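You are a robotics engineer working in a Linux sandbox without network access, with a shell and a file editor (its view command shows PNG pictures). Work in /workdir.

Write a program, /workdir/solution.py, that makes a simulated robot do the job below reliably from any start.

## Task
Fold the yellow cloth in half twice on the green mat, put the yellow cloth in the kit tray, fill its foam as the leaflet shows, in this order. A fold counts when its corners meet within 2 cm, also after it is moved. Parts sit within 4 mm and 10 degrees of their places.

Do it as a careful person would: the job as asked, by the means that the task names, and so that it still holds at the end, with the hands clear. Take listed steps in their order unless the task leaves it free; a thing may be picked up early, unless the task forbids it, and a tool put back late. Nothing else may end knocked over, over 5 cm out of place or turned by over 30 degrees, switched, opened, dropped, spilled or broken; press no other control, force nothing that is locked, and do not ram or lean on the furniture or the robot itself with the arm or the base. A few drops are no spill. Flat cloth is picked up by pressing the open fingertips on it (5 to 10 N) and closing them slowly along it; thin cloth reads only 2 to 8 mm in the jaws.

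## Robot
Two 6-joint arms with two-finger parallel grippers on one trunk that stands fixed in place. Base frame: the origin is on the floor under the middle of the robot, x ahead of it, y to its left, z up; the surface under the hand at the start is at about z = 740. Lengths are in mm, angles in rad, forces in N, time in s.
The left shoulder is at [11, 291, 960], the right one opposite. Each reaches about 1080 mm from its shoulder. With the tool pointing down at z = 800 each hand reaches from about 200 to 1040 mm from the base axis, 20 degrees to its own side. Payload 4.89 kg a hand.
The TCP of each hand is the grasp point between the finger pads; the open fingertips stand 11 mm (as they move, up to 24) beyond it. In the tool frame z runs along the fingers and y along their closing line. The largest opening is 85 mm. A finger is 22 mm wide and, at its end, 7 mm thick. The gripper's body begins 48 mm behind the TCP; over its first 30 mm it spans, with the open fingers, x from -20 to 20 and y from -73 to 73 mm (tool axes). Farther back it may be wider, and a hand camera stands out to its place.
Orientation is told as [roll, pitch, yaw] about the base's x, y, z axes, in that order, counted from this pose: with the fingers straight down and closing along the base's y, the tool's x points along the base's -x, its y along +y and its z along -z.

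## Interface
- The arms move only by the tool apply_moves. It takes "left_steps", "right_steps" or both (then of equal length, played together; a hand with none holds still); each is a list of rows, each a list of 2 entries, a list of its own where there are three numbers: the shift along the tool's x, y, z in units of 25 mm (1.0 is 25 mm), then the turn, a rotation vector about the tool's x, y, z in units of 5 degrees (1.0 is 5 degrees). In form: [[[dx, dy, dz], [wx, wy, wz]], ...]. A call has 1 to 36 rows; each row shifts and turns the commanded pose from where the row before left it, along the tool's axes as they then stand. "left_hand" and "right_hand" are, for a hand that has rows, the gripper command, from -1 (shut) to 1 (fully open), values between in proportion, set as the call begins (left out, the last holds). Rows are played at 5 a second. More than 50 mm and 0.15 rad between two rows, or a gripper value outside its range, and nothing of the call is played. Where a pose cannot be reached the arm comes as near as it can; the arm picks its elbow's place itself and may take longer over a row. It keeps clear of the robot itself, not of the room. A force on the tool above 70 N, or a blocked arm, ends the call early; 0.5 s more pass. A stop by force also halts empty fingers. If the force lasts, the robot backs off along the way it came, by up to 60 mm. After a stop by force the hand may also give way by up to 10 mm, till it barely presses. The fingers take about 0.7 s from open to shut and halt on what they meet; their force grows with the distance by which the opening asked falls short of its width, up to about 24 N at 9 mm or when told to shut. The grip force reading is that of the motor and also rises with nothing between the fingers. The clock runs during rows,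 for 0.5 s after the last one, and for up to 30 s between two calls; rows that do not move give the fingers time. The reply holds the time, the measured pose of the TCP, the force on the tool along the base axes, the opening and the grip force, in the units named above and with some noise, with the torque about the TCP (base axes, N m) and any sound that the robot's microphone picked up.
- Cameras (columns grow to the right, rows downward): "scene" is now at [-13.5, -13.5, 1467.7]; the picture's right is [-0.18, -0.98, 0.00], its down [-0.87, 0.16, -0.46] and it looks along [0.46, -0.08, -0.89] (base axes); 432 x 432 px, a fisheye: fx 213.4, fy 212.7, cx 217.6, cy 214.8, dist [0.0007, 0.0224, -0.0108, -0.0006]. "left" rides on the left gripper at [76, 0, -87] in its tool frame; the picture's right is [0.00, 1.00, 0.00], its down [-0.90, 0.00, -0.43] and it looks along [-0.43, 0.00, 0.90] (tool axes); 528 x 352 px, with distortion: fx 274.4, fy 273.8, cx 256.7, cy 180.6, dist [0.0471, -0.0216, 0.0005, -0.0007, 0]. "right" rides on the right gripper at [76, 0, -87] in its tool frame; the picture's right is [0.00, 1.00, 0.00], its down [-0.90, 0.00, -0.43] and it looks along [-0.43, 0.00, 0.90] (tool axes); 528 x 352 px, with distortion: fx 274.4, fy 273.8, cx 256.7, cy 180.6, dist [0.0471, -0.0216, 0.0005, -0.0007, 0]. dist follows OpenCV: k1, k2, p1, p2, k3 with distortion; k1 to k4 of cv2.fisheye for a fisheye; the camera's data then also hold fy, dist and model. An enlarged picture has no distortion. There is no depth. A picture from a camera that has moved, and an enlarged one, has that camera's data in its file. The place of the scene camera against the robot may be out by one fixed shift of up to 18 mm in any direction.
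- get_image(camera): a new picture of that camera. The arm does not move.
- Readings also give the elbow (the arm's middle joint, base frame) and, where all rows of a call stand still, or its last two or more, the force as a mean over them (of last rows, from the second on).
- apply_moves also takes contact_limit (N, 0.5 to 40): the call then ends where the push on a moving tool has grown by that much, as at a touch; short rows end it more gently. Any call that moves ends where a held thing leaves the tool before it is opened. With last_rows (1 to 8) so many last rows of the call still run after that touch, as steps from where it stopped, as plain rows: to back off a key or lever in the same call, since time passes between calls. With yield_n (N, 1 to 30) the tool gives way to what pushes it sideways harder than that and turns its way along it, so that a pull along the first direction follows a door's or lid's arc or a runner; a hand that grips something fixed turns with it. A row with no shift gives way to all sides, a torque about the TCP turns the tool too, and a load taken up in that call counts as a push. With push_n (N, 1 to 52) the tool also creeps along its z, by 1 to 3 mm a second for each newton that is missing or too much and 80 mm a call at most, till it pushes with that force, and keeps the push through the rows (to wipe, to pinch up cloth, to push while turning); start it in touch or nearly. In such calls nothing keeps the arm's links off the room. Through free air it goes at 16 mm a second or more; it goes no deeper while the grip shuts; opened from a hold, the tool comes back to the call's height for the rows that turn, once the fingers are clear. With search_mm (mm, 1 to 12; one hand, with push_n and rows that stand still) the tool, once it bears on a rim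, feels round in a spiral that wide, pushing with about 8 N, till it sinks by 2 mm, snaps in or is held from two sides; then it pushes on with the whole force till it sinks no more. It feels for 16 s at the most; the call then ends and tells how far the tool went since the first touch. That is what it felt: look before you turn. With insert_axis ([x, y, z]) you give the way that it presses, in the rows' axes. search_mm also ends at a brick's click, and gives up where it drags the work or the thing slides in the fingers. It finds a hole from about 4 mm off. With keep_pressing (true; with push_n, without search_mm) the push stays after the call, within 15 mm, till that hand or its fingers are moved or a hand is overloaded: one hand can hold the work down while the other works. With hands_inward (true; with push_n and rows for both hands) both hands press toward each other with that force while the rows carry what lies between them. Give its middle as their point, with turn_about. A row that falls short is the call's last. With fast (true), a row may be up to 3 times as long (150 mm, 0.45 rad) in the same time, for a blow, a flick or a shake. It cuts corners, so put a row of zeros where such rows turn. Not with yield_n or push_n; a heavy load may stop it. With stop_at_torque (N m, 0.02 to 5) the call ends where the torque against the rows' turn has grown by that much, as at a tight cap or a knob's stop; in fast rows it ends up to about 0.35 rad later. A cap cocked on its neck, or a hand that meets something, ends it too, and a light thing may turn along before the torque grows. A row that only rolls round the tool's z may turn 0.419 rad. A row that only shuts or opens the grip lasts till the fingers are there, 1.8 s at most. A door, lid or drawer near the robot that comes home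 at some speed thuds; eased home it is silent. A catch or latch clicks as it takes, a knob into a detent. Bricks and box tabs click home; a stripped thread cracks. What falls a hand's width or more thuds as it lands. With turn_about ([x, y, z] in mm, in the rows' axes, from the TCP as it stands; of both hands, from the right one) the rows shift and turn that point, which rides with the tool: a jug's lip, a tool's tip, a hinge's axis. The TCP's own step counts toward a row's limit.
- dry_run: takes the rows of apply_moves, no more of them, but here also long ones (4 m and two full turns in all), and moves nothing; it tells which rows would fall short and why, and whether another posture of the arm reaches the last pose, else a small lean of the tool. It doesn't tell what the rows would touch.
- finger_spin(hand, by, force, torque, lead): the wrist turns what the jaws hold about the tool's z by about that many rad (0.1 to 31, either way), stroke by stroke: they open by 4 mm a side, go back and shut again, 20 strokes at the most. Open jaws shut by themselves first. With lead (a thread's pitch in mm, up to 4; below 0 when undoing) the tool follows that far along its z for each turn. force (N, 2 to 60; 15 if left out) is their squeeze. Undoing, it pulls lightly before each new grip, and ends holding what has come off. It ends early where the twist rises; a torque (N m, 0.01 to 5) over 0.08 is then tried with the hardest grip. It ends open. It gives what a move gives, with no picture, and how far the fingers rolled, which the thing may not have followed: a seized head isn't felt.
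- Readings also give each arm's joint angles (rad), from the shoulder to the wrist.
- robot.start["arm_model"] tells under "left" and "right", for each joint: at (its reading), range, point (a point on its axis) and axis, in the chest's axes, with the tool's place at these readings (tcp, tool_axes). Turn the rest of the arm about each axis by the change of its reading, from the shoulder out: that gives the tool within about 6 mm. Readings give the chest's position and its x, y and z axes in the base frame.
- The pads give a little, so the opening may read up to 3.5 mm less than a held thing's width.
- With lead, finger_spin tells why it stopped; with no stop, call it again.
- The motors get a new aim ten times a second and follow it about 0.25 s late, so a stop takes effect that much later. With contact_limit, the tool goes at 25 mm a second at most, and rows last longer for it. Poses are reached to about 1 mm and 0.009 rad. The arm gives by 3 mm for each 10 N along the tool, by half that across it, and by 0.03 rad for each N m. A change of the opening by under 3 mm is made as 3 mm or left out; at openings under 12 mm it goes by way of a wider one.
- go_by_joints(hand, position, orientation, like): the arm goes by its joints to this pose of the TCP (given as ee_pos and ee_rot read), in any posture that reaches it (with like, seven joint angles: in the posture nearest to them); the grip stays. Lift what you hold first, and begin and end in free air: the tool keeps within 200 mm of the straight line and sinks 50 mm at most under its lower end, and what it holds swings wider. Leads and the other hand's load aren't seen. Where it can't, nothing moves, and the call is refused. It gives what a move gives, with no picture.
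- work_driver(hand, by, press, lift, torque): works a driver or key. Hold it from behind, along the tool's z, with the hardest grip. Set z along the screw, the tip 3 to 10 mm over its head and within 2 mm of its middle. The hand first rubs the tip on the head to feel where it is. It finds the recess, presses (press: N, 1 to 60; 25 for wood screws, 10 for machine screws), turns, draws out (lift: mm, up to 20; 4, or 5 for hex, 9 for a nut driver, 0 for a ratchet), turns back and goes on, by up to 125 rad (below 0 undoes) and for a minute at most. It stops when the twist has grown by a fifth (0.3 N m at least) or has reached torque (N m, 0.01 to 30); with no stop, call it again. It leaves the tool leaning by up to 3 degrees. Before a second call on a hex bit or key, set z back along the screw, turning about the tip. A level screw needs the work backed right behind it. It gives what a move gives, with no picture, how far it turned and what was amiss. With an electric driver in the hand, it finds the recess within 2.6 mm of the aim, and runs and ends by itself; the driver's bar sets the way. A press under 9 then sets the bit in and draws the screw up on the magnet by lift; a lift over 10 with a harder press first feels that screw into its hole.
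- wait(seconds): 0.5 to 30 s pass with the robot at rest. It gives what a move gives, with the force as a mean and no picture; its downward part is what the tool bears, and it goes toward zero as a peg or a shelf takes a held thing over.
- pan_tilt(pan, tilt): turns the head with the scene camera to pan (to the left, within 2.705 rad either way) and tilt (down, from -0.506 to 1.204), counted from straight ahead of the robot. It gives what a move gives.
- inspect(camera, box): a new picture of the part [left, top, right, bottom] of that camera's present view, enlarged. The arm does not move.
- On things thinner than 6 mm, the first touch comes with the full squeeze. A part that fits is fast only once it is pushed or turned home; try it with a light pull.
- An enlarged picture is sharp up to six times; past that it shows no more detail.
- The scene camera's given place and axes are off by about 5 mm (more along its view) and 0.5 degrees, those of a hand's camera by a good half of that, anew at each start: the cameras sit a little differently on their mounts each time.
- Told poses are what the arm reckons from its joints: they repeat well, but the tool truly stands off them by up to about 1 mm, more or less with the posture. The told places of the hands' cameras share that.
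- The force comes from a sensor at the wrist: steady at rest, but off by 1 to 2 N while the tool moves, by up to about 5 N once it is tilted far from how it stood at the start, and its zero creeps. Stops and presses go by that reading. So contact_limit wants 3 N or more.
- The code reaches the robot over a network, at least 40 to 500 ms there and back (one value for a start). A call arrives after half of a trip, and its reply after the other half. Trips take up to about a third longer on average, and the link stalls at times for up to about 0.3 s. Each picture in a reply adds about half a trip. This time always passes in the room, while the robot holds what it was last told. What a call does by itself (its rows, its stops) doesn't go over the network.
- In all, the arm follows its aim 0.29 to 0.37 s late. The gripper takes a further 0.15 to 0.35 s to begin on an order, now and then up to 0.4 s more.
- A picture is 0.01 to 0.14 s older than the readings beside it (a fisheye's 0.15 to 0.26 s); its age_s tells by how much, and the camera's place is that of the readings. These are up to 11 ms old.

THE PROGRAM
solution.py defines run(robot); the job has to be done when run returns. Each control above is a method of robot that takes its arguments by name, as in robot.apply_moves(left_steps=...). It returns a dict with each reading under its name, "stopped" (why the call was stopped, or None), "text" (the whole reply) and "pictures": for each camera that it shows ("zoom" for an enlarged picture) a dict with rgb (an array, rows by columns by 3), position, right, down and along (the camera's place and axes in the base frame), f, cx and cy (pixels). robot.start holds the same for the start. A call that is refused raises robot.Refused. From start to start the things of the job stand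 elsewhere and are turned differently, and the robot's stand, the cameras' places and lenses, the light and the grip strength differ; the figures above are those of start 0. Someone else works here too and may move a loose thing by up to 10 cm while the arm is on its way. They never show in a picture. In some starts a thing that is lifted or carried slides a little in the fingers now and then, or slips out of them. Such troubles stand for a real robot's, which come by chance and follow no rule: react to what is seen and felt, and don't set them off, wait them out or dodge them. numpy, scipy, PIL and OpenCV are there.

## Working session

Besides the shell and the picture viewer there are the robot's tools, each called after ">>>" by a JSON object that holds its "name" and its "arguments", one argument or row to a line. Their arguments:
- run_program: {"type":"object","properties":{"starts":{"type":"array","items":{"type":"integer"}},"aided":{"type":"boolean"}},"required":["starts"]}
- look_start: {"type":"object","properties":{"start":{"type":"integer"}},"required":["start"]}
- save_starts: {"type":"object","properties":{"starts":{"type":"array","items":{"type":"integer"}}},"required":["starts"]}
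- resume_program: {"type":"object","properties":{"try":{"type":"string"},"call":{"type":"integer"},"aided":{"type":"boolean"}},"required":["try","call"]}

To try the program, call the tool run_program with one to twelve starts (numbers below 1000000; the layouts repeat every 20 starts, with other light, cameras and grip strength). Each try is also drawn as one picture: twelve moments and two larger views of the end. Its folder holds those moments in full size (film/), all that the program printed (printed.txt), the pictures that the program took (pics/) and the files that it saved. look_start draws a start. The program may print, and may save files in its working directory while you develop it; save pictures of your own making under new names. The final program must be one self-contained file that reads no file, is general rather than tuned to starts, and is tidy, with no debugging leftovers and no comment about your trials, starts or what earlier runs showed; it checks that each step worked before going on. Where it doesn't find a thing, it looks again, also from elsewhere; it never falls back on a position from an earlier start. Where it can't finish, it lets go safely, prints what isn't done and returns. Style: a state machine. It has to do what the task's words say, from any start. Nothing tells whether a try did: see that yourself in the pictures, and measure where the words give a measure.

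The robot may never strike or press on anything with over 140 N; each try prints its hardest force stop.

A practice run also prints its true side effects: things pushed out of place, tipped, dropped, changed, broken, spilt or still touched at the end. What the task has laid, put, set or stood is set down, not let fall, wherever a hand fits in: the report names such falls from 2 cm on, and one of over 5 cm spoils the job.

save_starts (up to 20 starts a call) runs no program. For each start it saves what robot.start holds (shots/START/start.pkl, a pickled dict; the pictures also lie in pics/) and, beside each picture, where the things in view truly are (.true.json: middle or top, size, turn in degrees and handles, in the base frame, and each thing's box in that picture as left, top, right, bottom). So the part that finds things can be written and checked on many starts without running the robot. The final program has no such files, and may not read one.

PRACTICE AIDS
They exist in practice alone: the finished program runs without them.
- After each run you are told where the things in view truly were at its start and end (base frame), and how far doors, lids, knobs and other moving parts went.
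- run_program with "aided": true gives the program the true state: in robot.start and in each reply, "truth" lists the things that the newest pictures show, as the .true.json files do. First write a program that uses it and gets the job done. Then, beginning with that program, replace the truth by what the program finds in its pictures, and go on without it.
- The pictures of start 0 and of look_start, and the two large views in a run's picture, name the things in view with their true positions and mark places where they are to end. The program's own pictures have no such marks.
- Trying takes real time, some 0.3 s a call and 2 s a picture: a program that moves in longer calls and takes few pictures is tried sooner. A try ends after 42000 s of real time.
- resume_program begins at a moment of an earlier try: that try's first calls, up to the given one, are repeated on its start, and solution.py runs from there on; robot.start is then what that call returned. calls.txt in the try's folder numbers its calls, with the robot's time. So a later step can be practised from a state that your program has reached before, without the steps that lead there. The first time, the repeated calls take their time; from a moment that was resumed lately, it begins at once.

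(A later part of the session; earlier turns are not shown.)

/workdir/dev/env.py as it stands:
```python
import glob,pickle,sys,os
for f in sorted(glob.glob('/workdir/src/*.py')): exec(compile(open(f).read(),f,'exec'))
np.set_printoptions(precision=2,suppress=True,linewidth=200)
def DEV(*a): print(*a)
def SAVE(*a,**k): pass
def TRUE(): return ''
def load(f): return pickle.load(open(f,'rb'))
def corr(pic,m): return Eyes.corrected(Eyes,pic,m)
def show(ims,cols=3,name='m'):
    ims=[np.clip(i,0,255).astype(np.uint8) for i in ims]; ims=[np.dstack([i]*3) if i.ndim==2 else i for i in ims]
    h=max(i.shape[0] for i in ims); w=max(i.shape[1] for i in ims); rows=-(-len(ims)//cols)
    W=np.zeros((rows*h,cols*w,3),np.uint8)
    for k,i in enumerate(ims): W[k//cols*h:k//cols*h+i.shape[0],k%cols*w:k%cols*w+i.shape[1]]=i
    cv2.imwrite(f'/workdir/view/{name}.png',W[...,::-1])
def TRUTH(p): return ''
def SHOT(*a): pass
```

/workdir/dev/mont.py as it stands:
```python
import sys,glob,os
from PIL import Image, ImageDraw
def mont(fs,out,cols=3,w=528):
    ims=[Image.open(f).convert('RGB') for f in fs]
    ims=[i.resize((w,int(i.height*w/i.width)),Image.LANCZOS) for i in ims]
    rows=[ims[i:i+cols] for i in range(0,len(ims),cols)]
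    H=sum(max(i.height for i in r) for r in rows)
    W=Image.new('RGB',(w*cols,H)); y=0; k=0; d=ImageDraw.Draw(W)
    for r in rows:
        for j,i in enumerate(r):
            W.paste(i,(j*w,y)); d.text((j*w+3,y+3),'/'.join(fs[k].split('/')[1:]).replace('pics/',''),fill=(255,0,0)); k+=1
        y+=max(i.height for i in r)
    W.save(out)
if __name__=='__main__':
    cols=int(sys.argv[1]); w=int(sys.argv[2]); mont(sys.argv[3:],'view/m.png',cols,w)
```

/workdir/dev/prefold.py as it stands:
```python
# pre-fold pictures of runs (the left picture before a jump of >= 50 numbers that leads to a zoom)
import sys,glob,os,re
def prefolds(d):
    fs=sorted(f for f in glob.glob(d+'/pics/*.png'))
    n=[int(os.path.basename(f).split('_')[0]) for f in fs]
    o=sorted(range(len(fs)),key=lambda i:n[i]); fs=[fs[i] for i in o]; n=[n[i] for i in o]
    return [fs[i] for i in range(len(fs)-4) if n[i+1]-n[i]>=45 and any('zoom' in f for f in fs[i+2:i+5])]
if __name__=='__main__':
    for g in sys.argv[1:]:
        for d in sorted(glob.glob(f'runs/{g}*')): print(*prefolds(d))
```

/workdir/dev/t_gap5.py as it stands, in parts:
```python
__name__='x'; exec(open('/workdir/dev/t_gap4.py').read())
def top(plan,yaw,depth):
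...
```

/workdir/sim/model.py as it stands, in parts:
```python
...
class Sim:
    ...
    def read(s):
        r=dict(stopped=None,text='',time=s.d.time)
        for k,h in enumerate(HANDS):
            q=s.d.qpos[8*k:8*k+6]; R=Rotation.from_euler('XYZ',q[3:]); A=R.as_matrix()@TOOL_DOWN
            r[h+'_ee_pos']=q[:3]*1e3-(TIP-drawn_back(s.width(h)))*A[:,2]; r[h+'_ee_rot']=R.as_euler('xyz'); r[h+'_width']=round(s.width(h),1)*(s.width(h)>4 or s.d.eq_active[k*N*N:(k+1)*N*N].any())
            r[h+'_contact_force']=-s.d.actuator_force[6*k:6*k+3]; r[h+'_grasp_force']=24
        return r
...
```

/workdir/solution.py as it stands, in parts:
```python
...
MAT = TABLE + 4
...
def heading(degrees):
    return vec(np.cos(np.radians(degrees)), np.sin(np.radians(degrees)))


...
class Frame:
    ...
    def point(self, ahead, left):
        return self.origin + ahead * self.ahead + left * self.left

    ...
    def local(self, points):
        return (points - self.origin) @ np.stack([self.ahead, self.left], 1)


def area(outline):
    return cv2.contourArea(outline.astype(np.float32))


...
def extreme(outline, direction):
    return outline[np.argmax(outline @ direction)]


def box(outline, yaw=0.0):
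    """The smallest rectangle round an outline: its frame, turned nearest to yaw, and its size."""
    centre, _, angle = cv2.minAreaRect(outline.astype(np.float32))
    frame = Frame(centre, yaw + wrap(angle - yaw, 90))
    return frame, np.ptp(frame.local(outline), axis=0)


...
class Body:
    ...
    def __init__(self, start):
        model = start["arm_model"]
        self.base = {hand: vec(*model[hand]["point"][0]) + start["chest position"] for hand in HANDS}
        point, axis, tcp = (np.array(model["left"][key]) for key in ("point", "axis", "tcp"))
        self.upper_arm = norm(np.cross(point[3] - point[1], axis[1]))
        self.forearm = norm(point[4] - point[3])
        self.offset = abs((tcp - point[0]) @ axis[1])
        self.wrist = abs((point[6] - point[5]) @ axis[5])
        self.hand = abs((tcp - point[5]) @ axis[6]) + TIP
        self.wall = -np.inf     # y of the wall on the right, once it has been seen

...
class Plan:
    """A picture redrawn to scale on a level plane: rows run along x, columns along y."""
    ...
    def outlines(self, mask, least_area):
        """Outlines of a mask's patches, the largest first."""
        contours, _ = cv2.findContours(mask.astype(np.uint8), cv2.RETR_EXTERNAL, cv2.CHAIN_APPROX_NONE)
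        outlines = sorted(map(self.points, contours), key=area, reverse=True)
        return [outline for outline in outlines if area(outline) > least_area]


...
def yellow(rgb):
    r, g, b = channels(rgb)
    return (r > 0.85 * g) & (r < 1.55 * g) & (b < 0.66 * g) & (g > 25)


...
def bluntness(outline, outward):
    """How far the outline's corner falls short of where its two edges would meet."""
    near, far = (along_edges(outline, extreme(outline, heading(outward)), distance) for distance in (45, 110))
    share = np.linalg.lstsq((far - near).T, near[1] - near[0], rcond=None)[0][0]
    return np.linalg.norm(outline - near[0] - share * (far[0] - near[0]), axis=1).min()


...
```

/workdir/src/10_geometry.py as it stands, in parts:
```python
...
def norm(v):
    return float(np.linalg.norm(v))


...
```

View /workdir/view/m.png

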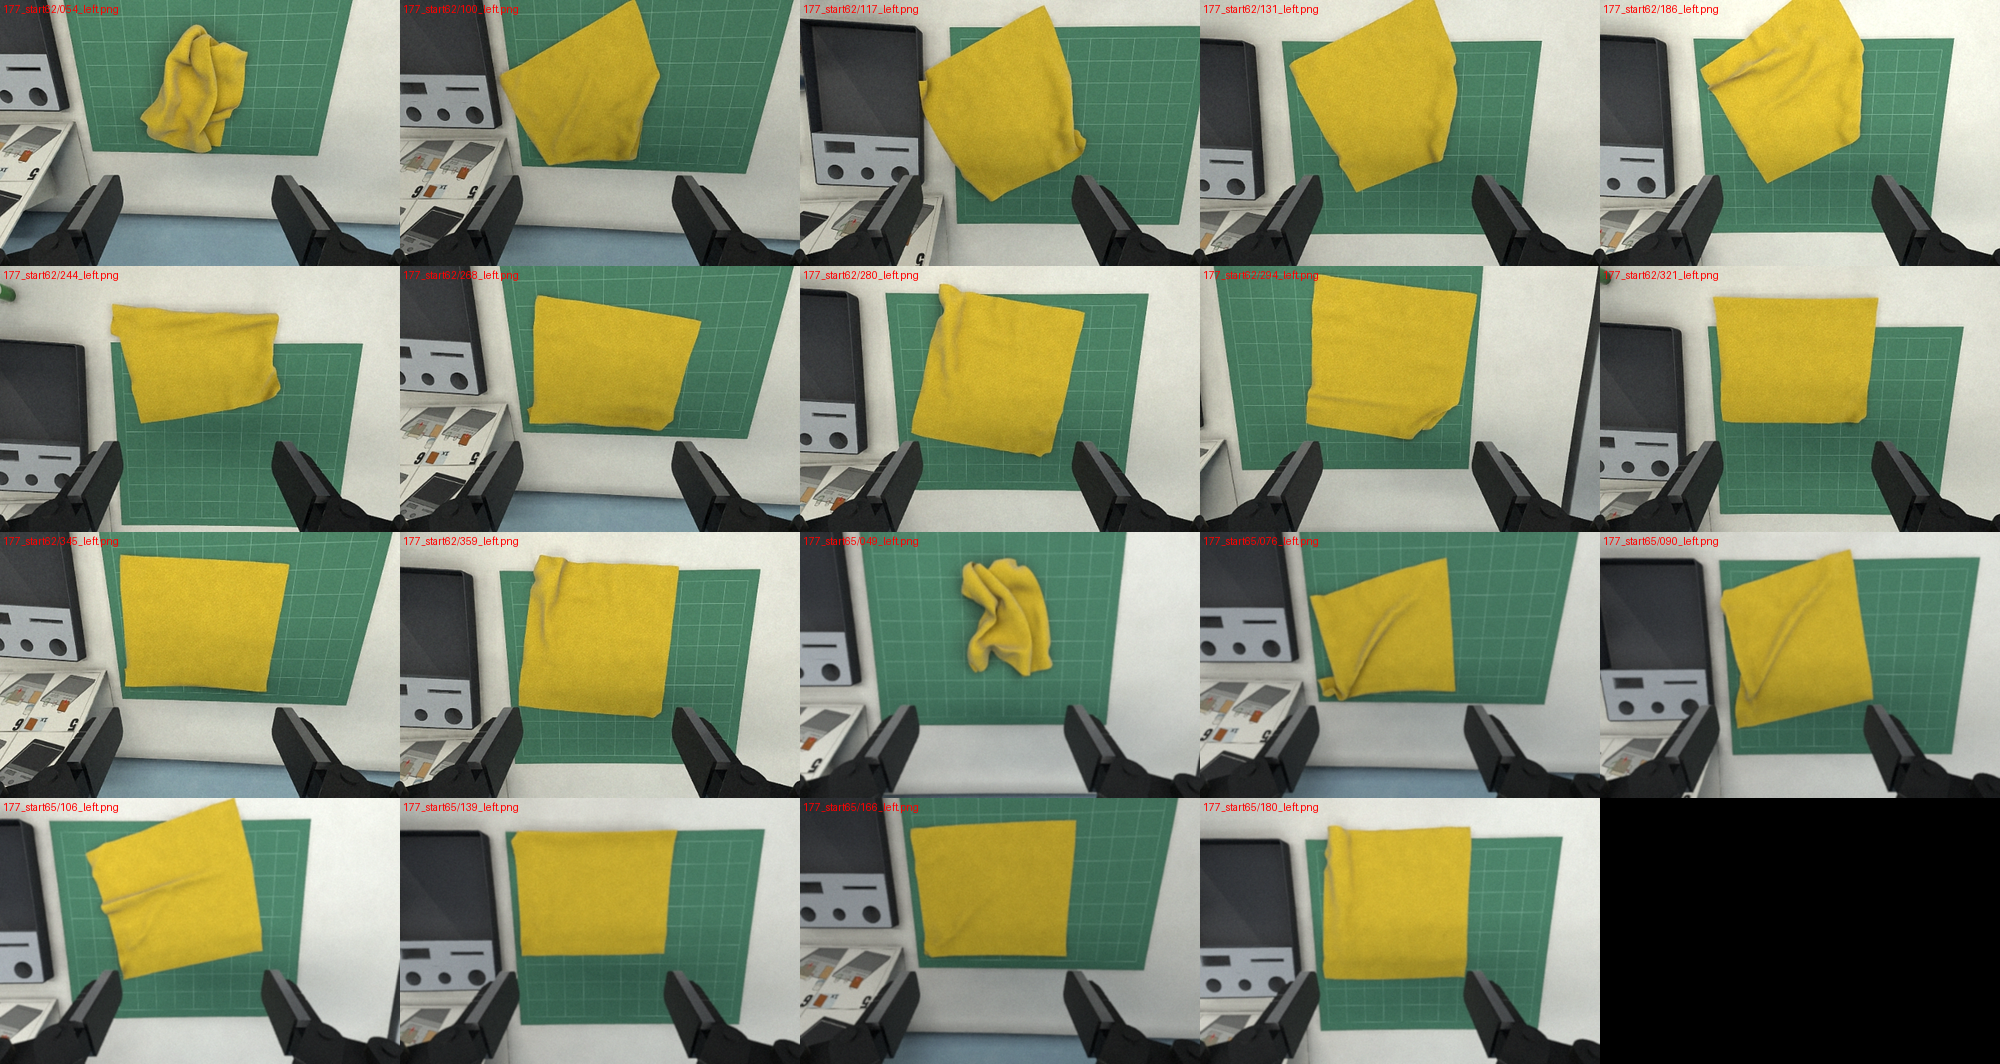

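```bash
cd /workdir
cat > dev/callof.py <<'EOF'
import sys,glob,os
def table(d):
    n=sorted(int(os.path.basename(f).split('_')[0]) for f in glob.glob(d+'/pics/*.png'))
    n=[v for v in n if v]
    c=[int(l.split()[0]) for l in open(d+'/calls.txt') if 'get_image' in l or 'inspect' in l]
    return dict(zip(n,c[-len(n):]))
if __name__=='__main__':
    t=table('runs/'+sys.argv[1]); print({p:t[int(p)] for p in sys.argv[2:]})
EOF
python3 dev/callof.py 177_start62 100 117 268 345 359 362; python3 dev/callof.py 177_start65 76 166 180 183; cat dev/x.py; cat dev/c1.py; grep -A3 "smooth>drag " runs/176_start20/log.txt | cut -c1-150 | head -40
```

```text
{'100': 81, '117': 95, '268': 231, '345': 302, '359': 315, '362': 318}
{'76': 62, '166': 138, '180': 151, '183': 154}
MATS=[[775.0, 180.0], [725.0, 180.0], [725.0, 180.0], [725.0, 180.0], [675.0, 180.0], [675.0, 180.0], [775.0, 80.0], [775.0, 130.0], [725.0, 130.0], [675.0, 180.0], [725.0, 130.0], [725.0, 180.0], [675.0, 180.0], [725.0, 180.0], [675.0, 80.0], [725.0, 80.0], [725.0, 180.0], [675.0, 130.0], [725.0, 130.0], [725.0, 180.0]]
def RUN(): return int(_os.path.basename(_os.getcwd())[:3])
def zs(robot,h,name,box=[157,170,357,290]):
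    r=robot.inspect(camera=h,box=box); cv2.imwrite(f'o{SPY.n:03d}_{name}.png',r['pictures']['zoom']['rgb'][::-1,::-1,::-1])
def snap(robot,p,name,half=35):
    q=project(robot.get_image(camera='scene')['pictures']['scene'],p)
    r=robot.inspect(camera='scene',box=[int(q[0]-half),int(q[1]-half*.7),int(q[0]+half),int(q[1]+half*.7)])
    cv2.imwrite(f'o{SPY.n:03d}_{name}.png',r['pictures']['zoom']['rgb'][...,::-1])
def setup(robot,src=None):
    import glob
    a=Arms(robot); a.reading=robot.wait(seconds=0.5); e=Eyes(robot,a); s=int(_os.getcwd().split('start')[-1])
    f=sorted(glob.glob(f'/workdir/runs/*_start{s}/mount.pkl'))
    if f: e.mount=_pickle.load(open(f[-1],'rb'))
    robot.get_image(camera='scene'); bay=vec(*MATS[s%20])-[95,370]
    c=Cloth(a,e,Frame(bay+[95,370],0)); c.place=vec(*SPY.truth.get('yellow cloth',{'centre':c.place})['centre'][:2])
    return a,e,c,Frame(bay,0),s

STATES['stow']=STATES['stow']._replace(next=None)
85 t=157.4 r=259 smooth>smooth>drag  {left_steps: 12, right_steps: 12, push_n: 7}
     l [554.8, 141.4, 765.5] [-0.3  0.1 10.4] F[0.6, -1.0, 0.3] w30.4 g0.0
     r [591.6, -52.6, 769.3] [ 0.3 -0.4  9.8] F[5.3, 0.9, 6.4] w30.0 g1.1
     C [[534,179,741],[604,-79,741],[862,-13,745],[824,222,745]] top 770 sp 380
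--
98 t=181.2 r=285 smooth>smooth>drag  {left_steps: 11, push_n: 7}
     l [670.5, 296.8, 759.0] [  0.   -0.2 -80.2] F[0.5, -5.4, 6.3] w78.4 g2.4
     C [[515,289,741],[567,2,741],[846,44,745],[806,330,745]] top 752 sp 412
##   dragged [array([ 0.5, -5.4,  6.3])] [[515,289,741],[567,2,741],[846,44,745],[806,330,745]] top 752 sp 412
```

```bash
cd /workdir && cat > dev/drags.py <<'EOF'
import sys,glob,re,numpy as np
MATS=[[775.0, 180.0], [725.0, 180.0], [725.0, 180.0], [725.0, 180.0], [675.0, 180.0], [675.0, 180.0], [775.0, 80.0], [775.0, 130.0], [725.0, 130.0], [675.0, 180.0], [725.0, 130.0], [725.0, 180.0], [675.0, 180.0], [725.0, 180.0], [675.0, 80.0], [725.0, 80.0], [725.0, 180.0], [675.0, 130.0], [725.0, 130.0], [725.0, 180.0]]
num=lambda s:[float(v) for v in re.findall(r'-?\d+\.?\d*',s)]
for g in sys.argv[1:]:
  for d in sorted(glob.glob(f'runs/{g}*')):
    B=re.split(r'\n(?=\d+ t=)',open(d+'/log.txt').read()); mat=MATS[int(d.split('start')[1])%20]
    def C(b):
        m=re.search(r'\n     C (\S+)',b); return np.array(eval(m.group(1))) if m else None
    def H(b,h): return num(re.search(rf'\n     {h} (.*)',b).group(1))
    for i,b in enumerate(B):
        if 'push_n' in b.split('\n')[0] and 'right_steps' in b.split('\n')[0] and 'left_steps' in b.split('\n')[0]:
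            c0,c1,c2=C(B[i-1]),C(b),next(C(x) for x in B[i+2:] if C(x) is not None)
            near=sorted(np.argsort(c0[:,0])[:2],key=lambda k:-c0[k,1]); w=[round(np.linalg.norm(c[near[0]]-c[near[1]])) for c in (c0,c1,c2)]
            l0,r0,l,r=H(B[i-1],'l'),H(B[i-1],'r'),H(b,'l'),H(b,'r')
            print(d[5:].replace('start',''),b.split()[0],'yaw',round(l[5]),'w',w,'edge',round(l[0]-mat[0]+200),round(r[0]-mat[0]+200),'dz',round(l[2]-l0[2],1),round(r[2]-r0[2],1),'Fz',l[8],r[8],'slipL',(c1[near[0],:2]-c0[near[0],:2]-np.subtract(l,l0)[:2]).round().astype(int),'slipR',(c1[near[1],:2]-c0[near[1],:2]-np.subtract(r,r0)[:2]).round().astype(int),'offR',(c0[near[1],:2]-r0[:2]).round().astype(int))
EOF
python3 dev/drags.py 153 158 176
```

```text
153_1 100 yaw 2 w [284, 283, 280] edge 7 20 dz 0.1 0.1 Fz 7.0 6.2 slipL [-1 -1] slipR [2 0] offR [-18 -41]
153_1 297 yaw 2 w [296, 297, 293] edge 9 21 dz 0.2 0.0 Fz 6.9 5.5 slipL [0 1] slipR [2 0] offR [-26 -45]
153_12 78 yaw 7 w [284, 283, 283] edge 18 46 dz 0.0 0.0 Fz 6.5 8.1 slipL [ 0 -1] slipR [5 1] offR [-22 -52]
153_16 77 yaw 5 w [293, 292, 291] edge 11 54 dz -0.2 -0.1 Fz 6.9 6.4 slipL [ 0 -2] slipR [2 0] offR [ -9 -48]
153_17 179 yaw -3 w [296, 297, 292] edge 18 6 dz 0.0 0.0 Fz 6.8 6.5 slipL [4 1] slipR [ 3 -1] offR [-31 -43]
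153_18 97 yaw 4 w [283, 283, 280] edge 10 23 dz -0.1 0.0 Fz 6.5 6.1 slipL [ 1 -1] slipR [4 0] offR [-19 -48]
153_19 97 yaw 2 w [275, 276, 277] edge 14 30 dz 0.1 0.2 Fz 8.7 4.8 slipL [ 3 -1] slipR [ 3 -2] offR [-11 -42]
153_19 288 yaw -2 w [292, 292, 290] edge 24 15 dz 0.1 -0.1 Fz 6.3 5.7 slipL [0 0] slipR [2 1] offR [-27 -45]
153_2 91 yaw 8 w [293, 291, 286] edge 15 71 dz 0.3 -0.1 Fz 9.0 6.2 slipL [3 0] slipR [1 1] offR [ -6 -51]
153_3 98 yaw -1 w [282, 280, 280] edge 21 15 dz 0.1 0.1 Fz 6.8 7.7 slipL [3 0] slipR [15  2] offR [-23 -44]
153_6 93 yaw 8 w [276, 266, 263] edge -20 24 dz -2.9 0.0 Fz 1.4 7.4 slipL [16 -2] slipR [8 5] offR [-15 -46]
153_7 94 yaw 1 w [262, 267, 272] edge -29 -26 dz -3.6 -3.5 Fz 0.4 1.1 slipL [ 0 -1] slipR [18 -4] offR [-18 -27]
153_8 130 yaw 2 w [287, 286, 287] edge 8 21 dz 0.0 -0.3 Fz 6.3 6.2 slipL [ 1 -1] slipR [6 0] offR [-25 -45]
153_8 373 yaw 0 w [294, 293, 293] edge 12 19 dz 0.1 -0.1 Fz 8.3 8.0 slipL [ 6 -1] slipR [1 1] offR [-23 -46]
153_8 453 yaw 1 w [294, 284, 288] edge 8 19 dz -0.1 -0.3 Fz 8.4 7.4 slipL [ 1 -7] slipR [0 3] offR [-23 -44]
153_9 76 yaw 6 w [292, 290, 291] edge 12 40 dz 0.0 0.1 Fz 5.4 6.5 slipL [ 4 -1] slipR [1 1] offR [-19 -52]
158_40 291 yaw 21 w [211, 254, 254] edge 20 93 dz 0.1 -0.7 Fz 6.2 7.1 slipL [ 2 -1] slipR [123  46] offR [-22  27]
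158_40 367 yaw 0 w [294, 294, 295] edge -15 -15 dz -2.3 -2.1 Fz 2.7 2.8 slipL [2 0] slipR [4 0] offR [-25 -46]
158_41 98 yaw 3 w [281, 281, 284] edge 7 28 dz 0.1 0.0 Fz 6.6 7.1 slipL [7 0] slipR [1 0] offR [-20 -46]
158_44 96 yaw 0 w [272, 276, 275] edge 8 12 dz -0.1 0.1 Fz 6.0 7.5 slipL [2 0] slipR [10 -3] offR [-21 -40]
158_45 71 yaw 6 w [286, 286, 287] edge 16 41 dz 0.0 -0.1 Fz 7.3 8.6 slipL [1 0] slipR [ 3 -1] offR [-21 -50]
158_48 259 yaw -12 w [253, 275, 276] edge 128 60 dz 0.0 0.0 Fz 7.2 6.2 slipL [14 20] slipR [6 0] offR [-20 -28]
158_48 334 yaw 1 w [291, 291, 291] edge 10 22 dz 0.0 0.3 Fz 8.0 6.0 slipL [1 1] slipR [0 0] offR [-18 -38]
158_50 77 yaw -1 w [293, 292, 291] edge 6 10 dz 0.1 -0.3 Fz 7.1 6.3 slipL [ 4 -1] slipR [4 0] offR [-23 -46]
158_51 96 yaw 1 w [282, 277, 277] edge 8 16 dz -0.1 -0.1 Fz 6.6 6.8 slipL [ 1 -1] slipR [11  6] offR [-20 -44]
158_53 74 yaw 0 w [290, 293, 291] edge 30 34 dz 0.1 -0.1 Fz 8.1 6.9 slipL [0 0] slipR [ 2 -2] offR [-24 -44]
158_54 77 yaw 14 w [246, 253, 253] edge 15 72 dz 0.1 -0.3 Fz 5.8 6.3 slipL [4 1] slipR [36  4] offR [-16 -29]
158_54 151 yaw 1 w [285, 287, 287] edge 8 23 dz -0.1 0.2 Fz 7.6 6.0 slipL [2 0] slipR [ 5 -2] offR [-26 -43]
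158_55 75 yaw -2 w [293, 295, 255] edge 59 56 dz 0.1 -0.1 Fz 6.1 7.0 slipL [0 0] slipR [ 3 -1] offR [-26 -45]
158_55 149 yaw -3 w [294, 293, 293] edge 38 30 dz 0.1 0.3 Fz 7.4 6.1 slipL [0 0] slipR [6 2] offR [-29 -44]
158_57 77 yaw -1 w [289, 285, 284] edge 6 7 dz 0.1 -0.2 Fz 6.6 6.1 slipL [ 2 -1] slipR [7 3] offR [-26 -47]
158_59 94 yaw -1 w [281, 284, 284] edge 5 6 dz 0.1 -0.1 Fz 6.3 6.3 slipL [0 1] slipR [ 7 -2] offR [-18 -45]
176_20 85 yaw 10 w [283, 267, 268] edge -20 17 dz -3.6 -0.2 Fz 0.3 6.4 slipL [10 -1] slipR [21 18] offR [ -8 -44]
176_21 88 yaw -8 w [287, 282, 281] edge 58 32 dz 0.0 0.1 Fz 7.3 9.0 slipL [ 0 -1] slipR [11  3] offR [-30 -42]
176_23 154 yaw -1 w [296, 294, 226] edge 19 18 dz 0.0 0.2 Fz 6.6 7.7 slipL [2 0] slipR [4 1] offR [-25 -47]
176_24 193 yaw 0 w [296, 298, 297] edge 20 20 dz 0.1 -0.1 Fz 9.5 8.6 slipL [1 0] slipR [ 2 -1] offR [-26 -46]
176_26 137 yaw 0 w [289, 288, 288] edge -31 -30 dz -3.7 -3.7 Fz 0.8 2.2 slipL [23 -1] slipR [13 -2] offR [-26 -44]
176_27 137 yaw -2 w [247, 246, 255] edge -14 -23 dz -1.4 -3.6 Fz 5.0 0.4 slipL [ 3 -2] slipR [27 -4] offR [-36 -25]
176_28 75 yaw 6 w [286, 286, 280] edge 14 42 dz -0.4 -0.2 Fz 8.6 6.1 slipL [1 0] slipR [0 1] offR [-21 -48]
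176_31 87 yaw 5 w [284, 279, 279] edge 27 40 dz 0.1 -0.2 Fz 8.1 8.1 slipL [ 0 -1] slipR [10  3] offR [-14 -44]
176_34 76 yaw 3 w [290, 290, 289] edge 5 44 dz 0.1 0.2 Fz 5.9 5.4 slipL [8 1] slipR [10  0] offR [ -7 -46]
176_37 76 yaw 0 w [292, 289, 288] edge 9 17 dz 0.2 -0.1 Fz 6.2 6.9 slipL [0 0] slipR [3 2] offR [-23 -42]
176_38 90 yaw -1 w [294, 294, 292] edge 32 17 dz 0.0 -0.2 Fz 7.0 6.3 slipL [0 0] slipR [ 2 -1] offR [-22 -48]
176_39 141 yaw -3 w [292, 289, 290] edge 33 13 dz 0.2 0.2 Fz 6.4 5.9 slipL [ 3 -1] slipR [3 2] offR [-30 -42]
```

```bash
cd /workdir && awk '/^150 t=/,/^159 t=/' runs/176_start23/log.txt | cut -c1-170; awk '/^75 t=/,/^79 t=/' runs/158_start55/log.txt | cut -c1-170;  awk '/^76 t=/,/^79 t=/' runs/176_start37/log.txt | cut -c1-170
```

```text
150 t=286.7 r=563 <genexpr>>bear>nudge  {left_steps: 3, right_steps: 3, left_hand: -0.29, right_hand: -0.29}
     l [677.7, 213.6, 769.5] [-0.2 -0.1 -0.8] F[-1.2, 0.0, 5.0] w30.4 g0.8
     r [675.7, 7.1, 768.2] [-0.1  0.2 -0.7] F[-0.4, -0.2, 3.7] w29.9 g0.1
     C [[654,256,745],[651,-40,745],[867,-48,745],[835,245,745]] top 759 sp 371
151 t=288.1 r=567 <genexpr>>bear>nudge  {left_steps: 3, right_steps: 3, left_hand: -0.29, right_hand: -0.29}
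     l [677.7, 213.5, 769.4] [-0.2 -0.1 -0.8] F[-1.5, 0.1, 7.0] w30.4 g1.0
     r [675.7, 7.1, 768.1] [-0.1  0.2 -0.7] F[-0.5, -0.3, 4.4] w29.9 g0.2
     C [[654,256,745],[651,-40,745],[867,-48,745],[835,245,745]] top 759 sp 371
152 t=289.5 r=571 <genexpr>>bear>nudge  {left_steps: 3, right_steps: 3, left_hand: -0.29, right_hand: -0.29}
     l [677.7, 213.5, 769.4] [-0.2 -0.1 -0.8] F[-1.3, 0.4, 7.2] w30.4 g0.3
     r [675.7, 7.1, 768.1] [-0.1  0.2 -0.7] F[-0.5, -0.5, 4.4] w29.9 g0.1
     C [[654,256,745],[651,-40,745],[867,-48,745],[835,245,745]] top 759 sp 371
153 t=291.0 r=576 <genexpr>>bear>nudge  {left_steps: 3, right_steps: 3, left_hand: -0.29, right_hand: -0.29}
     l [677.7, 213.5, 769.4] [-0.2 -0.1 -0.8] F[-1.4, 0.2, 7.0] w30.4 g0.2
     r [675.7, 7.1, 768.1] [-0.1  0.2 -0.7] F[-1.1, -0.8, 6.3] w29.9 g0.1
     C [[654,256,745],[651,-40,745],[867,-48,745],[835,245,745]] top 759 sp 371
##   pressed {'left': 2.0, 'right': 0.7}
154 t=294.2 r=585 smooth>smooth>drag  {left_steps: 12, right_steps: 12, push_n: 7}
     l [544.4, 214.3, 769.4] [-0.2 -0.5 -0.9] F[4.9, 0.1, 6.6] w30.4 g0.5
     r [543.2, 9.1, 768.3] [-0.1 -0.3 -0.8] F[5.7, -0.4, 7.7] w30.4 g1.0
     C [[523,257,745],[522,-37,743],[814,-44,747],[818,248,745]] top 751 sp 419
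##   dragged [array([4.9, 0.1, 6.6]), array([ 5.7, -0.4,  7.7])] [[523,257,745],[522,-37,743],[814,-44,747],[818,248,745]] top 751 sp 419
155 t=295.6 r=589 smooth>drag>nudge  {left_steps: 3, right_steps: 3, left_hand: -0.2, right_hand: -0.2}
     l [542.4, 214.0, 795.8] [-0.2 -0.1 -0.6] F[0.0, -0.1, 0.4] w34.3 g0.1
     r [540.6, 8.3, 794.7] [-0.1  0.2 -0.8] F[0.3, 0.1, -0.7] w34.3 g0.0
     C [[523,257,745],[519,-26,741],[808,-45,747],[816,248,745]] top 773 sp 415
156 t=298.9 r=593 look>aim>travel  {left_steps: 12, right_steps: 12, left_hand: 1.0, right_hand: 1.0}
     l [688.4, 104.4, 1060.3] [ 0.1 15.  -0.2] F[0.3, -0.9, 0.3] w84.7 g0.0
     r [520.5, -289.6, 993.9] [-0.1 -0.1 39.9] F[0.5, 0.0, 0.2] w85.1 g0.1
     C [[522,257,745],[521,31,751],[794,-51,745],[815,246,745]] top 767 sp 411
157 t=299.9 r=594 look>look>aim  {left_steps: 1}
     l [688.1, 104.8, 1060.4] [ 0.1 14.9 -0.2] F[0.2, -0.6, 0.3] w84.7 g0.2
     C [[522,257,745],[521,31,751],[794,-51,745],[815,246,745]] top 767 sp 411
158 t=299.9 r=594 look>look>picture get_image {camera: left}
## look 82538 [300. 302.] -4.4 [[522,257,745],[521,31,751],[794,-51,745],[815,246,745]] top 767 sp 411
159 t=304.3 r=597 drag>press>travel  {left_steps: 16, left_hand: 0.84}
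75 t=128.0 r=246 smooth>smooth>drag  {left_steps: 12, right_steps: 12, push_n: 7}
     l [583.6, 129.1, 768.6] [-0.2 -0.3 -1.6] F[4.8, 0.2, 6.1] w30.0 g0.2
     r [581.5, -75.4, 768.0] [-0.1 -0.1 -1.4] F[5.6, 0.2, 7.0] w30.8 g0.8
     C [[560,174,745],[559,-121,745],[850,-122,750],[845,146,745]] top 761 sp 414
##   dragged [array([4.8, 0.2, 6.1]), array([5.6, 0.2, 7. ])] [[560,174,745],[559,-121,745],[850,-122,750],[845,146,745]] top 761 sp 414
76 t=129.4 r=249 smooth>drag>nudge  {left_steps: 3, right_steps: 3, left_hand: -0.2, right_hand: -0.2}
     l [581.5, 129.5, 795.3] [-0.2  0.2 -1.6] F[0.6, -0.2, 0.1] w33.9 g0.1
     r [579.4, -75.1, 795.0] [-0.1 -0.1 -1.9] F[-0.1, 0.8, 0.0] w33.6 g0.1
     C [[560,173,745],[553,-109,745],[847,-126,747],[845,146,745]] top 773 sp 414
77 t=132.5 r=252 look>aim>travel  {left_steps: 11, right_steps: 11, left_hand: 1.0, right_hand: 1.0}
     l [713.8, 18.0, 1060.7] [ 0.3 14.8 -0.2] F[0.2, -0.4, 0.6] w85.1 g0.0
     r [522.1, -291.1, 993.7] [ 0.2  0.  40.3] F[0.4, 0.3, 0.4] w85.1 g0.0
     C [[560,173,745],[551,-82,745],[839,-131,748],[845,146,745]] top 769 sp 413
78 t=133.5 r=252 look>look>aim  {left_steps: 1}
     l [714.2, 18.4, 1060.6] [ 0.2 14.8 -0.2] F[0.2, -0.3, 0.4] w85.1 g0.1
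     C [[560,173,745],[551,-82,745],[839,-131,748],[845,146,745]] top 769 sp 413
79 t=133.5 r=253 look>look>picture get_image {camera: left}
76 t=138.7 r=206 smooth>smooth>drag  {left_steps: 12, right_steps: 12, push_n: 7}
     l [484.4, 143.3, 768.7] [-0.1 -0.3  0.2] F[5.0, -0.3, 6.2] w30.8 g0.5
     r [492.4, -62.1, 768.8] [-0.1 -0.4  0.4] F[4.6, 0.6, 6.9] w29.6 g0.8
     C [[458,187,745],[472,-102,744],[762,-103,747],[756,190,745]] top 754 sp 420
##   dragged [array([ 5. , -0.3,  6.2]), array([4.6, 0.6, 6.9])] [[458,187,745],[472,-102,744],[762,-103,747],[756,190,745]] top 754 sp 420
77 t=140.1 r=210 smooth>drag>nudge  {left_steps: 3, right_steps: 3, left_hand: -0.2, right_hand: -0.2}
     l [481.7, 143.2, 795.1] [0.4 0.2 0.2] F[0.1, -0.2, -0.4] w33.6 g0.0
     r [490.1, -62.2, 795.7] [-0.1  0.2  0.4] F[-0.3, 0.4, -1.1] w33.6 g0.1
     C [[452,187,743],[467,-101,741],[756,-102,748],[750,191,745]] top 752 sp 419
78 t=143.2 r=212 look>aim>travel  {left_steps: 11, right_steps: 11, left_hand: 1.0, right_hand: 1.0}
     l [635.1, 42.0, 1061.4] [-0.4 14.9  0. ] F[0.0, -0.6, 0.0] w85.2 g0.1
     r [518.8, -290.0, 993.9] [-0.2 -0.2 39.7] F[-0.8, 1.0, -0.3] w85.2 g0.0
     C [[452,187,743],[467,-101,741],[756,-102,748],[750,191,745]] top 752 sp 419
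79 t=144.3 r=212 look>look>aim  {left_steps: 1}
```

```bash
cd /workdir && cat > dev/t_open.py <<'EOF'
import sys,glob,json,re,numpy as np,cv2
sys.path[:0]=['/workdir','/workdir/dev']
from solution import *
from prefold import prefolds
from PIL import Image
def load(f):
    p=json.load(open(f[:-4]+'.json')); p={k:(np.array(v) if isinstance(v,list) else v) for k,v in p.items()}; p['rgb']=np.array(Image.open(f).convert('RGB')); return p
def outline_of(f):
    p=load(f); c=p['position']+p['along']*(MAT-p['position'][2])/p['along'][2]-[70,0,0]
    pl=Plan(p,c,280,MAT+2); return pl,pl.outlines(yellow(pl.rgb),5000)[0]
if __name__=='__main__':
  for g in sys.argv[1:]:
    for d in sorted(glob.glob(f'runs/{g}*')):
        end=''
        try:
            C=[l for l in open(d+'/log.txt') if l.startswith('     C ')]; c=np.array(eval(C[-1].split()[1]))[:,:2]; end=f"{max(norm(p-q) for p in c for q in c):.0f} {(c[1:]-c[0]).tolist()}".replace(', ',',')
        except Exception: pass
        fs=prefolds(d)
        for f in fs:
            pl,o=outline_of(f); fr,size=box(o)
            cs=[extreme(o,heading(fr.yaw+t)) for t in (45,135,225,315)]
            sides=[round(norm(cs[i]-cs[(i+1)%4])) for i in range(4)]
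            short=[round(np.linalg.norm(o-fr.point(a*size[0]/2,b*size[1]/2),axis=1).min()) for a,b in((1,1),(-1,1),(-1,-1),(1,-1))]
            L=fr.local(o); wd=[]
            for ax in (0,1):
                wd.append([round(np.ptp(L[np.abs(L[:,ax]-v)<3][:,1-ax])) for v in (-115,0,115)])
            print(f[5:].replace('start','').replace('/pics','')[:-9],'A%.3f'%(area(o)/9e4),'wid',*wd,'sides',sides,'short',short,'bl',[round(bluntness(o,fr.yaw+t)) for t in (45,135,225,315)],'|',end if f==fs[-1] else 'redo')
EOF
python3 dev/t_open.py 158 176 177 | sed 's/, /,/g'; grep -h -A3 "drag>nudge" runs/15[38]*/log.txt runs/176*/log.txt | grep -o "top [0-9]*" | sort | uniq -c | tr '\n' ' '
```

```text
158_40/431 A0.954 wid [294,305,302] [278,286,293] sides [288,288,267,296] short [6,13,13,15] bl [4,7,7,8] | 12 [[-2,-5],[4,-11],[2,-10]]
158_41/142 A0.979 wid [301,303,302] [292,292,298] sides [295,291,281,293] short [9,10,12,7] bl [6,7,9,1] | 11 [[-2,-9],[-1,2],[-3,2]]
158_44/138 A0.974 wid [297,301,300] [292,293,295] sides [295,281,293,296] short [6,7,15,2] bl [5,3,10,2] | 24 [[-10,-16],[-1,6],[-2,5]]
158_45/113 A0.909 wid [296,297,295] [270,280,287] sides [286,288,263,291] short [9,11,19,6] bl [6,3,2,2] | 11 [[2,-2],[1,9],[-2,5]]
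158_48/396 A0.978 wid [302,304,305] [287,292,295] sides [288,298,278,292] short [13,8,10,10] bl [10,4,2,5] | 13 [[-9,-3],[-5,-2],[-8,-10]]
158_50/111 A0.982 wid [301,304,306] [294,292,294] sides [289,291,281,293] short [12,8,16,6] bl [9,8,10,7] | 13 [[1,-9],[2,4],[-5,2]]
158_51/139 A0.981 wid [299,303,302] [296,293,297] sides [294,282,289,295] short [6,6,17,7] bl [5,4,8,1] | 20 [[3,-19],[0,-1],[1,1]]
158_53/102 A0.950 wid [294,292,279] [296,297,299] sides [292,291,291,269] short [6,2,6,23] bl [6,1,6,2] | 10 [[3,-4],[1,6],[-2,5]]
158_54/189 A0.950 wid [291,292,294] [295,294,292] sides [290,284,287,289] short [6,6,11,4] bl [4,5,7,3] | 19 [[4,-10],[-1,8],[-2,6]]
158_55/198 A0.966 wid [301,299,296] [288,293,294] sides [291,294,281,293] short [7,5,9,8] bl [1,5,6,5] | 9 [[0,-3],[-3,3],[-4,5]]
158_57/115 A0.954 wid [297,298,299] [286,289,291] sides [292,294,274,291] short [7,5,11,7] bl [4,5,10,1] | 14 [[3,-8],[0,4],[-3,5]]
158_59/123 A0.976 wid [291,297,300] [295,297,299] sides [294,287,280,290] short [7,7,19,7] bl [6,9,7,8] | 14 [[-5,-11],[-1,1],[-2,3]]
176_20/126 A0.944 wid [296,298,295] [286,288,289] sides [287,283,283,287] short [8,8,11,8] bl [5,3,8,1] | 7 [[1,1],[-1,7],[-2,6]]
176_21/133 A0.957 wid [298,298,299] [292,291,290] sides [286,288,288,291] short [8,8,9,4] bl [3,3,8,1] | 9 [[-2,7],[0,9],[-1,7]]
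176_23/203 A0.976 wid [302,302,302] [295,294,294] sides [288,299,277,297] short [8,6,15,7] bl [4,4,10,7] | 9 [[1,-1],[-2,8],[-4,3]]
176_24/237 A1.023 wid [304,302,301] [304,305,304] sides [300,298,301,296] short [6,4,7,4] bl [7,1,6,2] | 11 [[4,0],[-2,9],[0,0]]
176_26/183 A0.980 wid [298,303,303] [291,293,293] sides [293,287,283,293] short [8,11,10,9] bl [6,10,8,5] | 8 [[-5,4],[1,8],[-3,7]]
176_27/185 A0.956 wid [293,301,300] [287,290,294] sides [284,287,277,292] short [7,12,16,7] bl [7,9,11,2] | 14 [[3,-11],[-1,2],[1,1]]
176_28/101 A0.974 wid [288,293,297] [303,300,302] sides [299,281,294,291] short [6,2,17,6] bl [3,4,5,5] | 11 [[1,7],[-2,11],[0,6]]
176_31/130 A0.948 wid [302,302,292] [277,289,295] sides [297,290,273,280] short [21,4,18,13] bl [2,2,1,1] | 7 [[-3,1],[1,7],[-2,4]]
176_34/111 A0.928 wid [295,297,293] [281,285,288] sides [288,288,275,283] short [13,8,14,6] bl [7,7,5,1] | 10 [[-1,1],[-5,9],[-4,5]]
176_37/103 A0.967 wid [295,296,295] [296,295,295] sides [294,282,292,293] short [5,3,14,3] bl [5,4,8,1] | 10 [[-1,1],[-5,9],[-5,5]]
176_38/130 A0.958 wid [298,300,291] [286,291,295] sides [292,290,281,291] short [6,6,9,12] bl [4,2,7,8] | 7 [[1,2],[0,4],[-3,6]]
176_39/189 A0.982 wid [300,302,302] [291,297,297] sides [288,290,284,294] short [10,11,13,8] bl [5,7,7,6] | 16 [[14,-3],[6,8],[1,7]]
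177_60/244 A0.935 wid [291,296,295] [279,287,286] sides [285,284,277,287] short [5,9,12,7] bl [3,5,7,4] | 
177_61/124 A0.946 wid [294,296,296] [286,290,294] sides [293,286,278,292] short [6,8,12,6] bl [3,4,6,1] | 
177_62/362 A0.950 wid [270,290,303] [300,297,299] sides [292,255,299,297] short [12,11,35,5] bl [8,2,1,7] | 
177_63/214 A0.968 wid [299,300,298] [288,293,295] sides [294,293,282,293] short [7,4,10,8] bl [4,3,7,3] | 
177_64/172 A0.976 wid [297,296,295] [298,298,296] sides [295,291,293,290] short [5,4,6,4] bl [2,3,5,3] | 
177_65/183 A0.940 wid [270,289,301] [304,295,294] sides [291,259,299,295] short [12,17,25,6] bl [5,7,4,4] | 
177_66/196 A0.970 wid [300,301,303] [287,292,295] sides [293,290,275,295] short [6,9,13,10] bl [4,6,9,5] | 
177_67/121 A0.962 wid [298,301,298] [288,291,294] sides [292,289,282,293] short [8,8,12,6] bl [3,4,6,1] | 
177_68/115 A0.944 wid [296,300,299] [286,287,293] sides [293,288,277,287] short [8,11,13,7] bl [4,3,4,0] | 
177_69/102 A0.959 wid [293,291,299] [297,296,299] sides [295,281,289,294] short [5,6,16,4] bl [3,6,6,5] | redo
177_69/478 A0.940 wid [301,302,297] [276,285,293] sides [291,294,268,289] short [13,10,22,5] bl [2,5,5,0] | 
      1 top 749       2 top 750       6 top 751      13 top 752       5 top 753      10 top 754      10 top 755       6 top 756       8 top 757       3 top 758       5 top 759       1 top 760       2 top 761       3 top 762       4 top 764       2 top 765       1 top 769       1 top 770       3 top 771       5 top 772       6 top 773       4 top 774       4 top 775       7 top 776       1 top 777       2 top 779       1 top 780       1 top 790       2 top 791       1 top 792       1 top 795       2 top 796       1 top 797       1 top 800 
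```

```bash
cd /workdir && ls runs/177_start69/pics | grep -v json | sed -n 18,62p | tr '\n' ' '; echo; ls runs/177_start60/pics | grep -v json | sed -n 16,32p | tr '\n' ' '; python3 - <<'EOF'
import glob,re
for d in sorted(glob.glob('/workdir/runs/15[38]*')+glob.glob('/workdir/runs/176*')):
    B=re.split(r'\n(?=\d+ t=)',open(d+'/log.txt').read()); o=[]
    for i,b in enumerate(B):
        h=b.split('\n')[0]
        if 'push_n' in h:
            t=[re.search(r'top (\d+)',x) for x in B[i:i+3]]
            o.append(('2' if 'right_steps' in h else 'N' if 'draw_near' in h else 'L')+':'+'/'.join(x.group(1)[1:] if x else '-' for x in t))
    print(d[14:],*o,end=' | ')
EOF
```

```text
053_left.png 082_left.png 099_left.png 102_left.png 166_left.png 169_left.png 170_zoom.png 179_left.png 182_left.png 183_zoom.png 192_left.png 195_left.png 196_zoom.png 200_right.png 203_left.png 221_left.png 228_left.png 231_left.png 232_zoom.png 241_left.png 244_left.png 245_zoom.png 262_left.png 269_left.png 272_left.png 273_zoom.png 282_left.png 285_left.png 286_zoom.png 304_left.png 310_left.png 314_left.png 315_zoom.png 323_left.png 326_left.png 327_zoom.png 345_left.png 352_left.png 355_left.png 356_zoom.png 364_left.png 368_left.png 369_zoom.png 374_left.png 396_left.png 
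045_right.png 049_left.png 052_left.png 067_left.png 102_left.png 106_left.png 131_left.png 148_left.png 161_left.png 189_left.png 192_left.png 216_left.png 231_left.png 244_left.png 301_left.png 304_left.png 305_zoom.png 153_start1 2:78/76/75 L:58/58/58 2:49/52/52 | 153_start12 2:78/77/77 L:55/55/55 | 153_start16 2:58/58/58 L:56/56/56 | 153_start17 2:51/50/50 L:57/57/57 | 153_start18 2:77/76/76 L:56/56/56 | 153_start19 2:55/73/58 L:53/53/53 2:76/75/75 L:53/53/53 | 153_start2 2:81/80/80 L:55/54/54 | 153_start3 2:75/74/74 L:56/56/56 | 153_start6 2:76/75/74 L:52/52/52 | 153_start7 2:74/73/72 L:57/57/57 | 153_start8 2:53/55/55 2:72/72/72 L:62/79/72 2:56/73/59 L:57/57/57 | 153_start9 2:54/54/54 L:54/54/54 | 158_start40 2:70/70/70 L:76/76/76 2:51/51/51 L:55/55/55 | 158_start41 2:72/71/71 L:55/55/55 | 158_start44 2:71/74/69 L:51/51/51 | 158_start45 2:58/74/58 L:66/65/65 | 158_start48 2:73/74/74 L:72/72/72 2:58/59/59 L:59/59/59 | 158_start50 2:55/55/55 L:55/55/55 | 158_start51 2:63/64/64 L:51/51/51 | 158_start53 2:62/62/62 | 158_start54 2:71/71/71 L:61/61/61 2:52/53/53 | 158_start55 2:61/73/69 L:62/76/81 2:53/52/52 L:52/52/52 | 158_start57 2:50/51/51 L:52/52/52 | 158_start59 2:54/54/54 | 176_start20 N:89/92/91 2:70/71/71 L:52/52/52 | 176_start21 N:94/96/93 2:55/73/56 L:52/54/54 | 176_start23 N:92/90/90 2:51/73/67 L:53/75/53 | 176_start24 N:91/00/95 2:49/49/49 | 176_start26 N:91/91/90 2:50/50/50 L:52/52/52 | 176_start27 N:91/96/93 2:72/72/72 L:54/54/54 | 176_start28 2:54/72/55 | 176_start31 N:89/95/93 2:78/76/76 L:63/62/62 | 176_start34 2:61/60/60 L:59/59/59 | 176_start37 2:54/52/52 | 176_start38 N:94/97/94 2:69/69/69 L:57/57/57 | 176_start39 N:76/91/90 2:64/64/64 L:64/64/64 | 
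```

```bash
cd /workdir && P=runs/177_start69/pics; Q=runs/177_start60/pics; python3 dev/mont.py 4 500 $P/166_left.png $P/203_left.png $P/221_left.png $P/241_left.png $P/262_left.png $P/282_left.png $P/304_left.png $P/345_left.png $Q/052_left.png $Q/067_left.png $Q/102_left.png $Q/106_left.png; python3 dev/callof.py 177_start60 67 102;  python3 dev/callof.py 177_start69 166 200 203
```

```text
{'67': 57, '102': 84}
{'166': 136, '200': 167, '203': 170}
```

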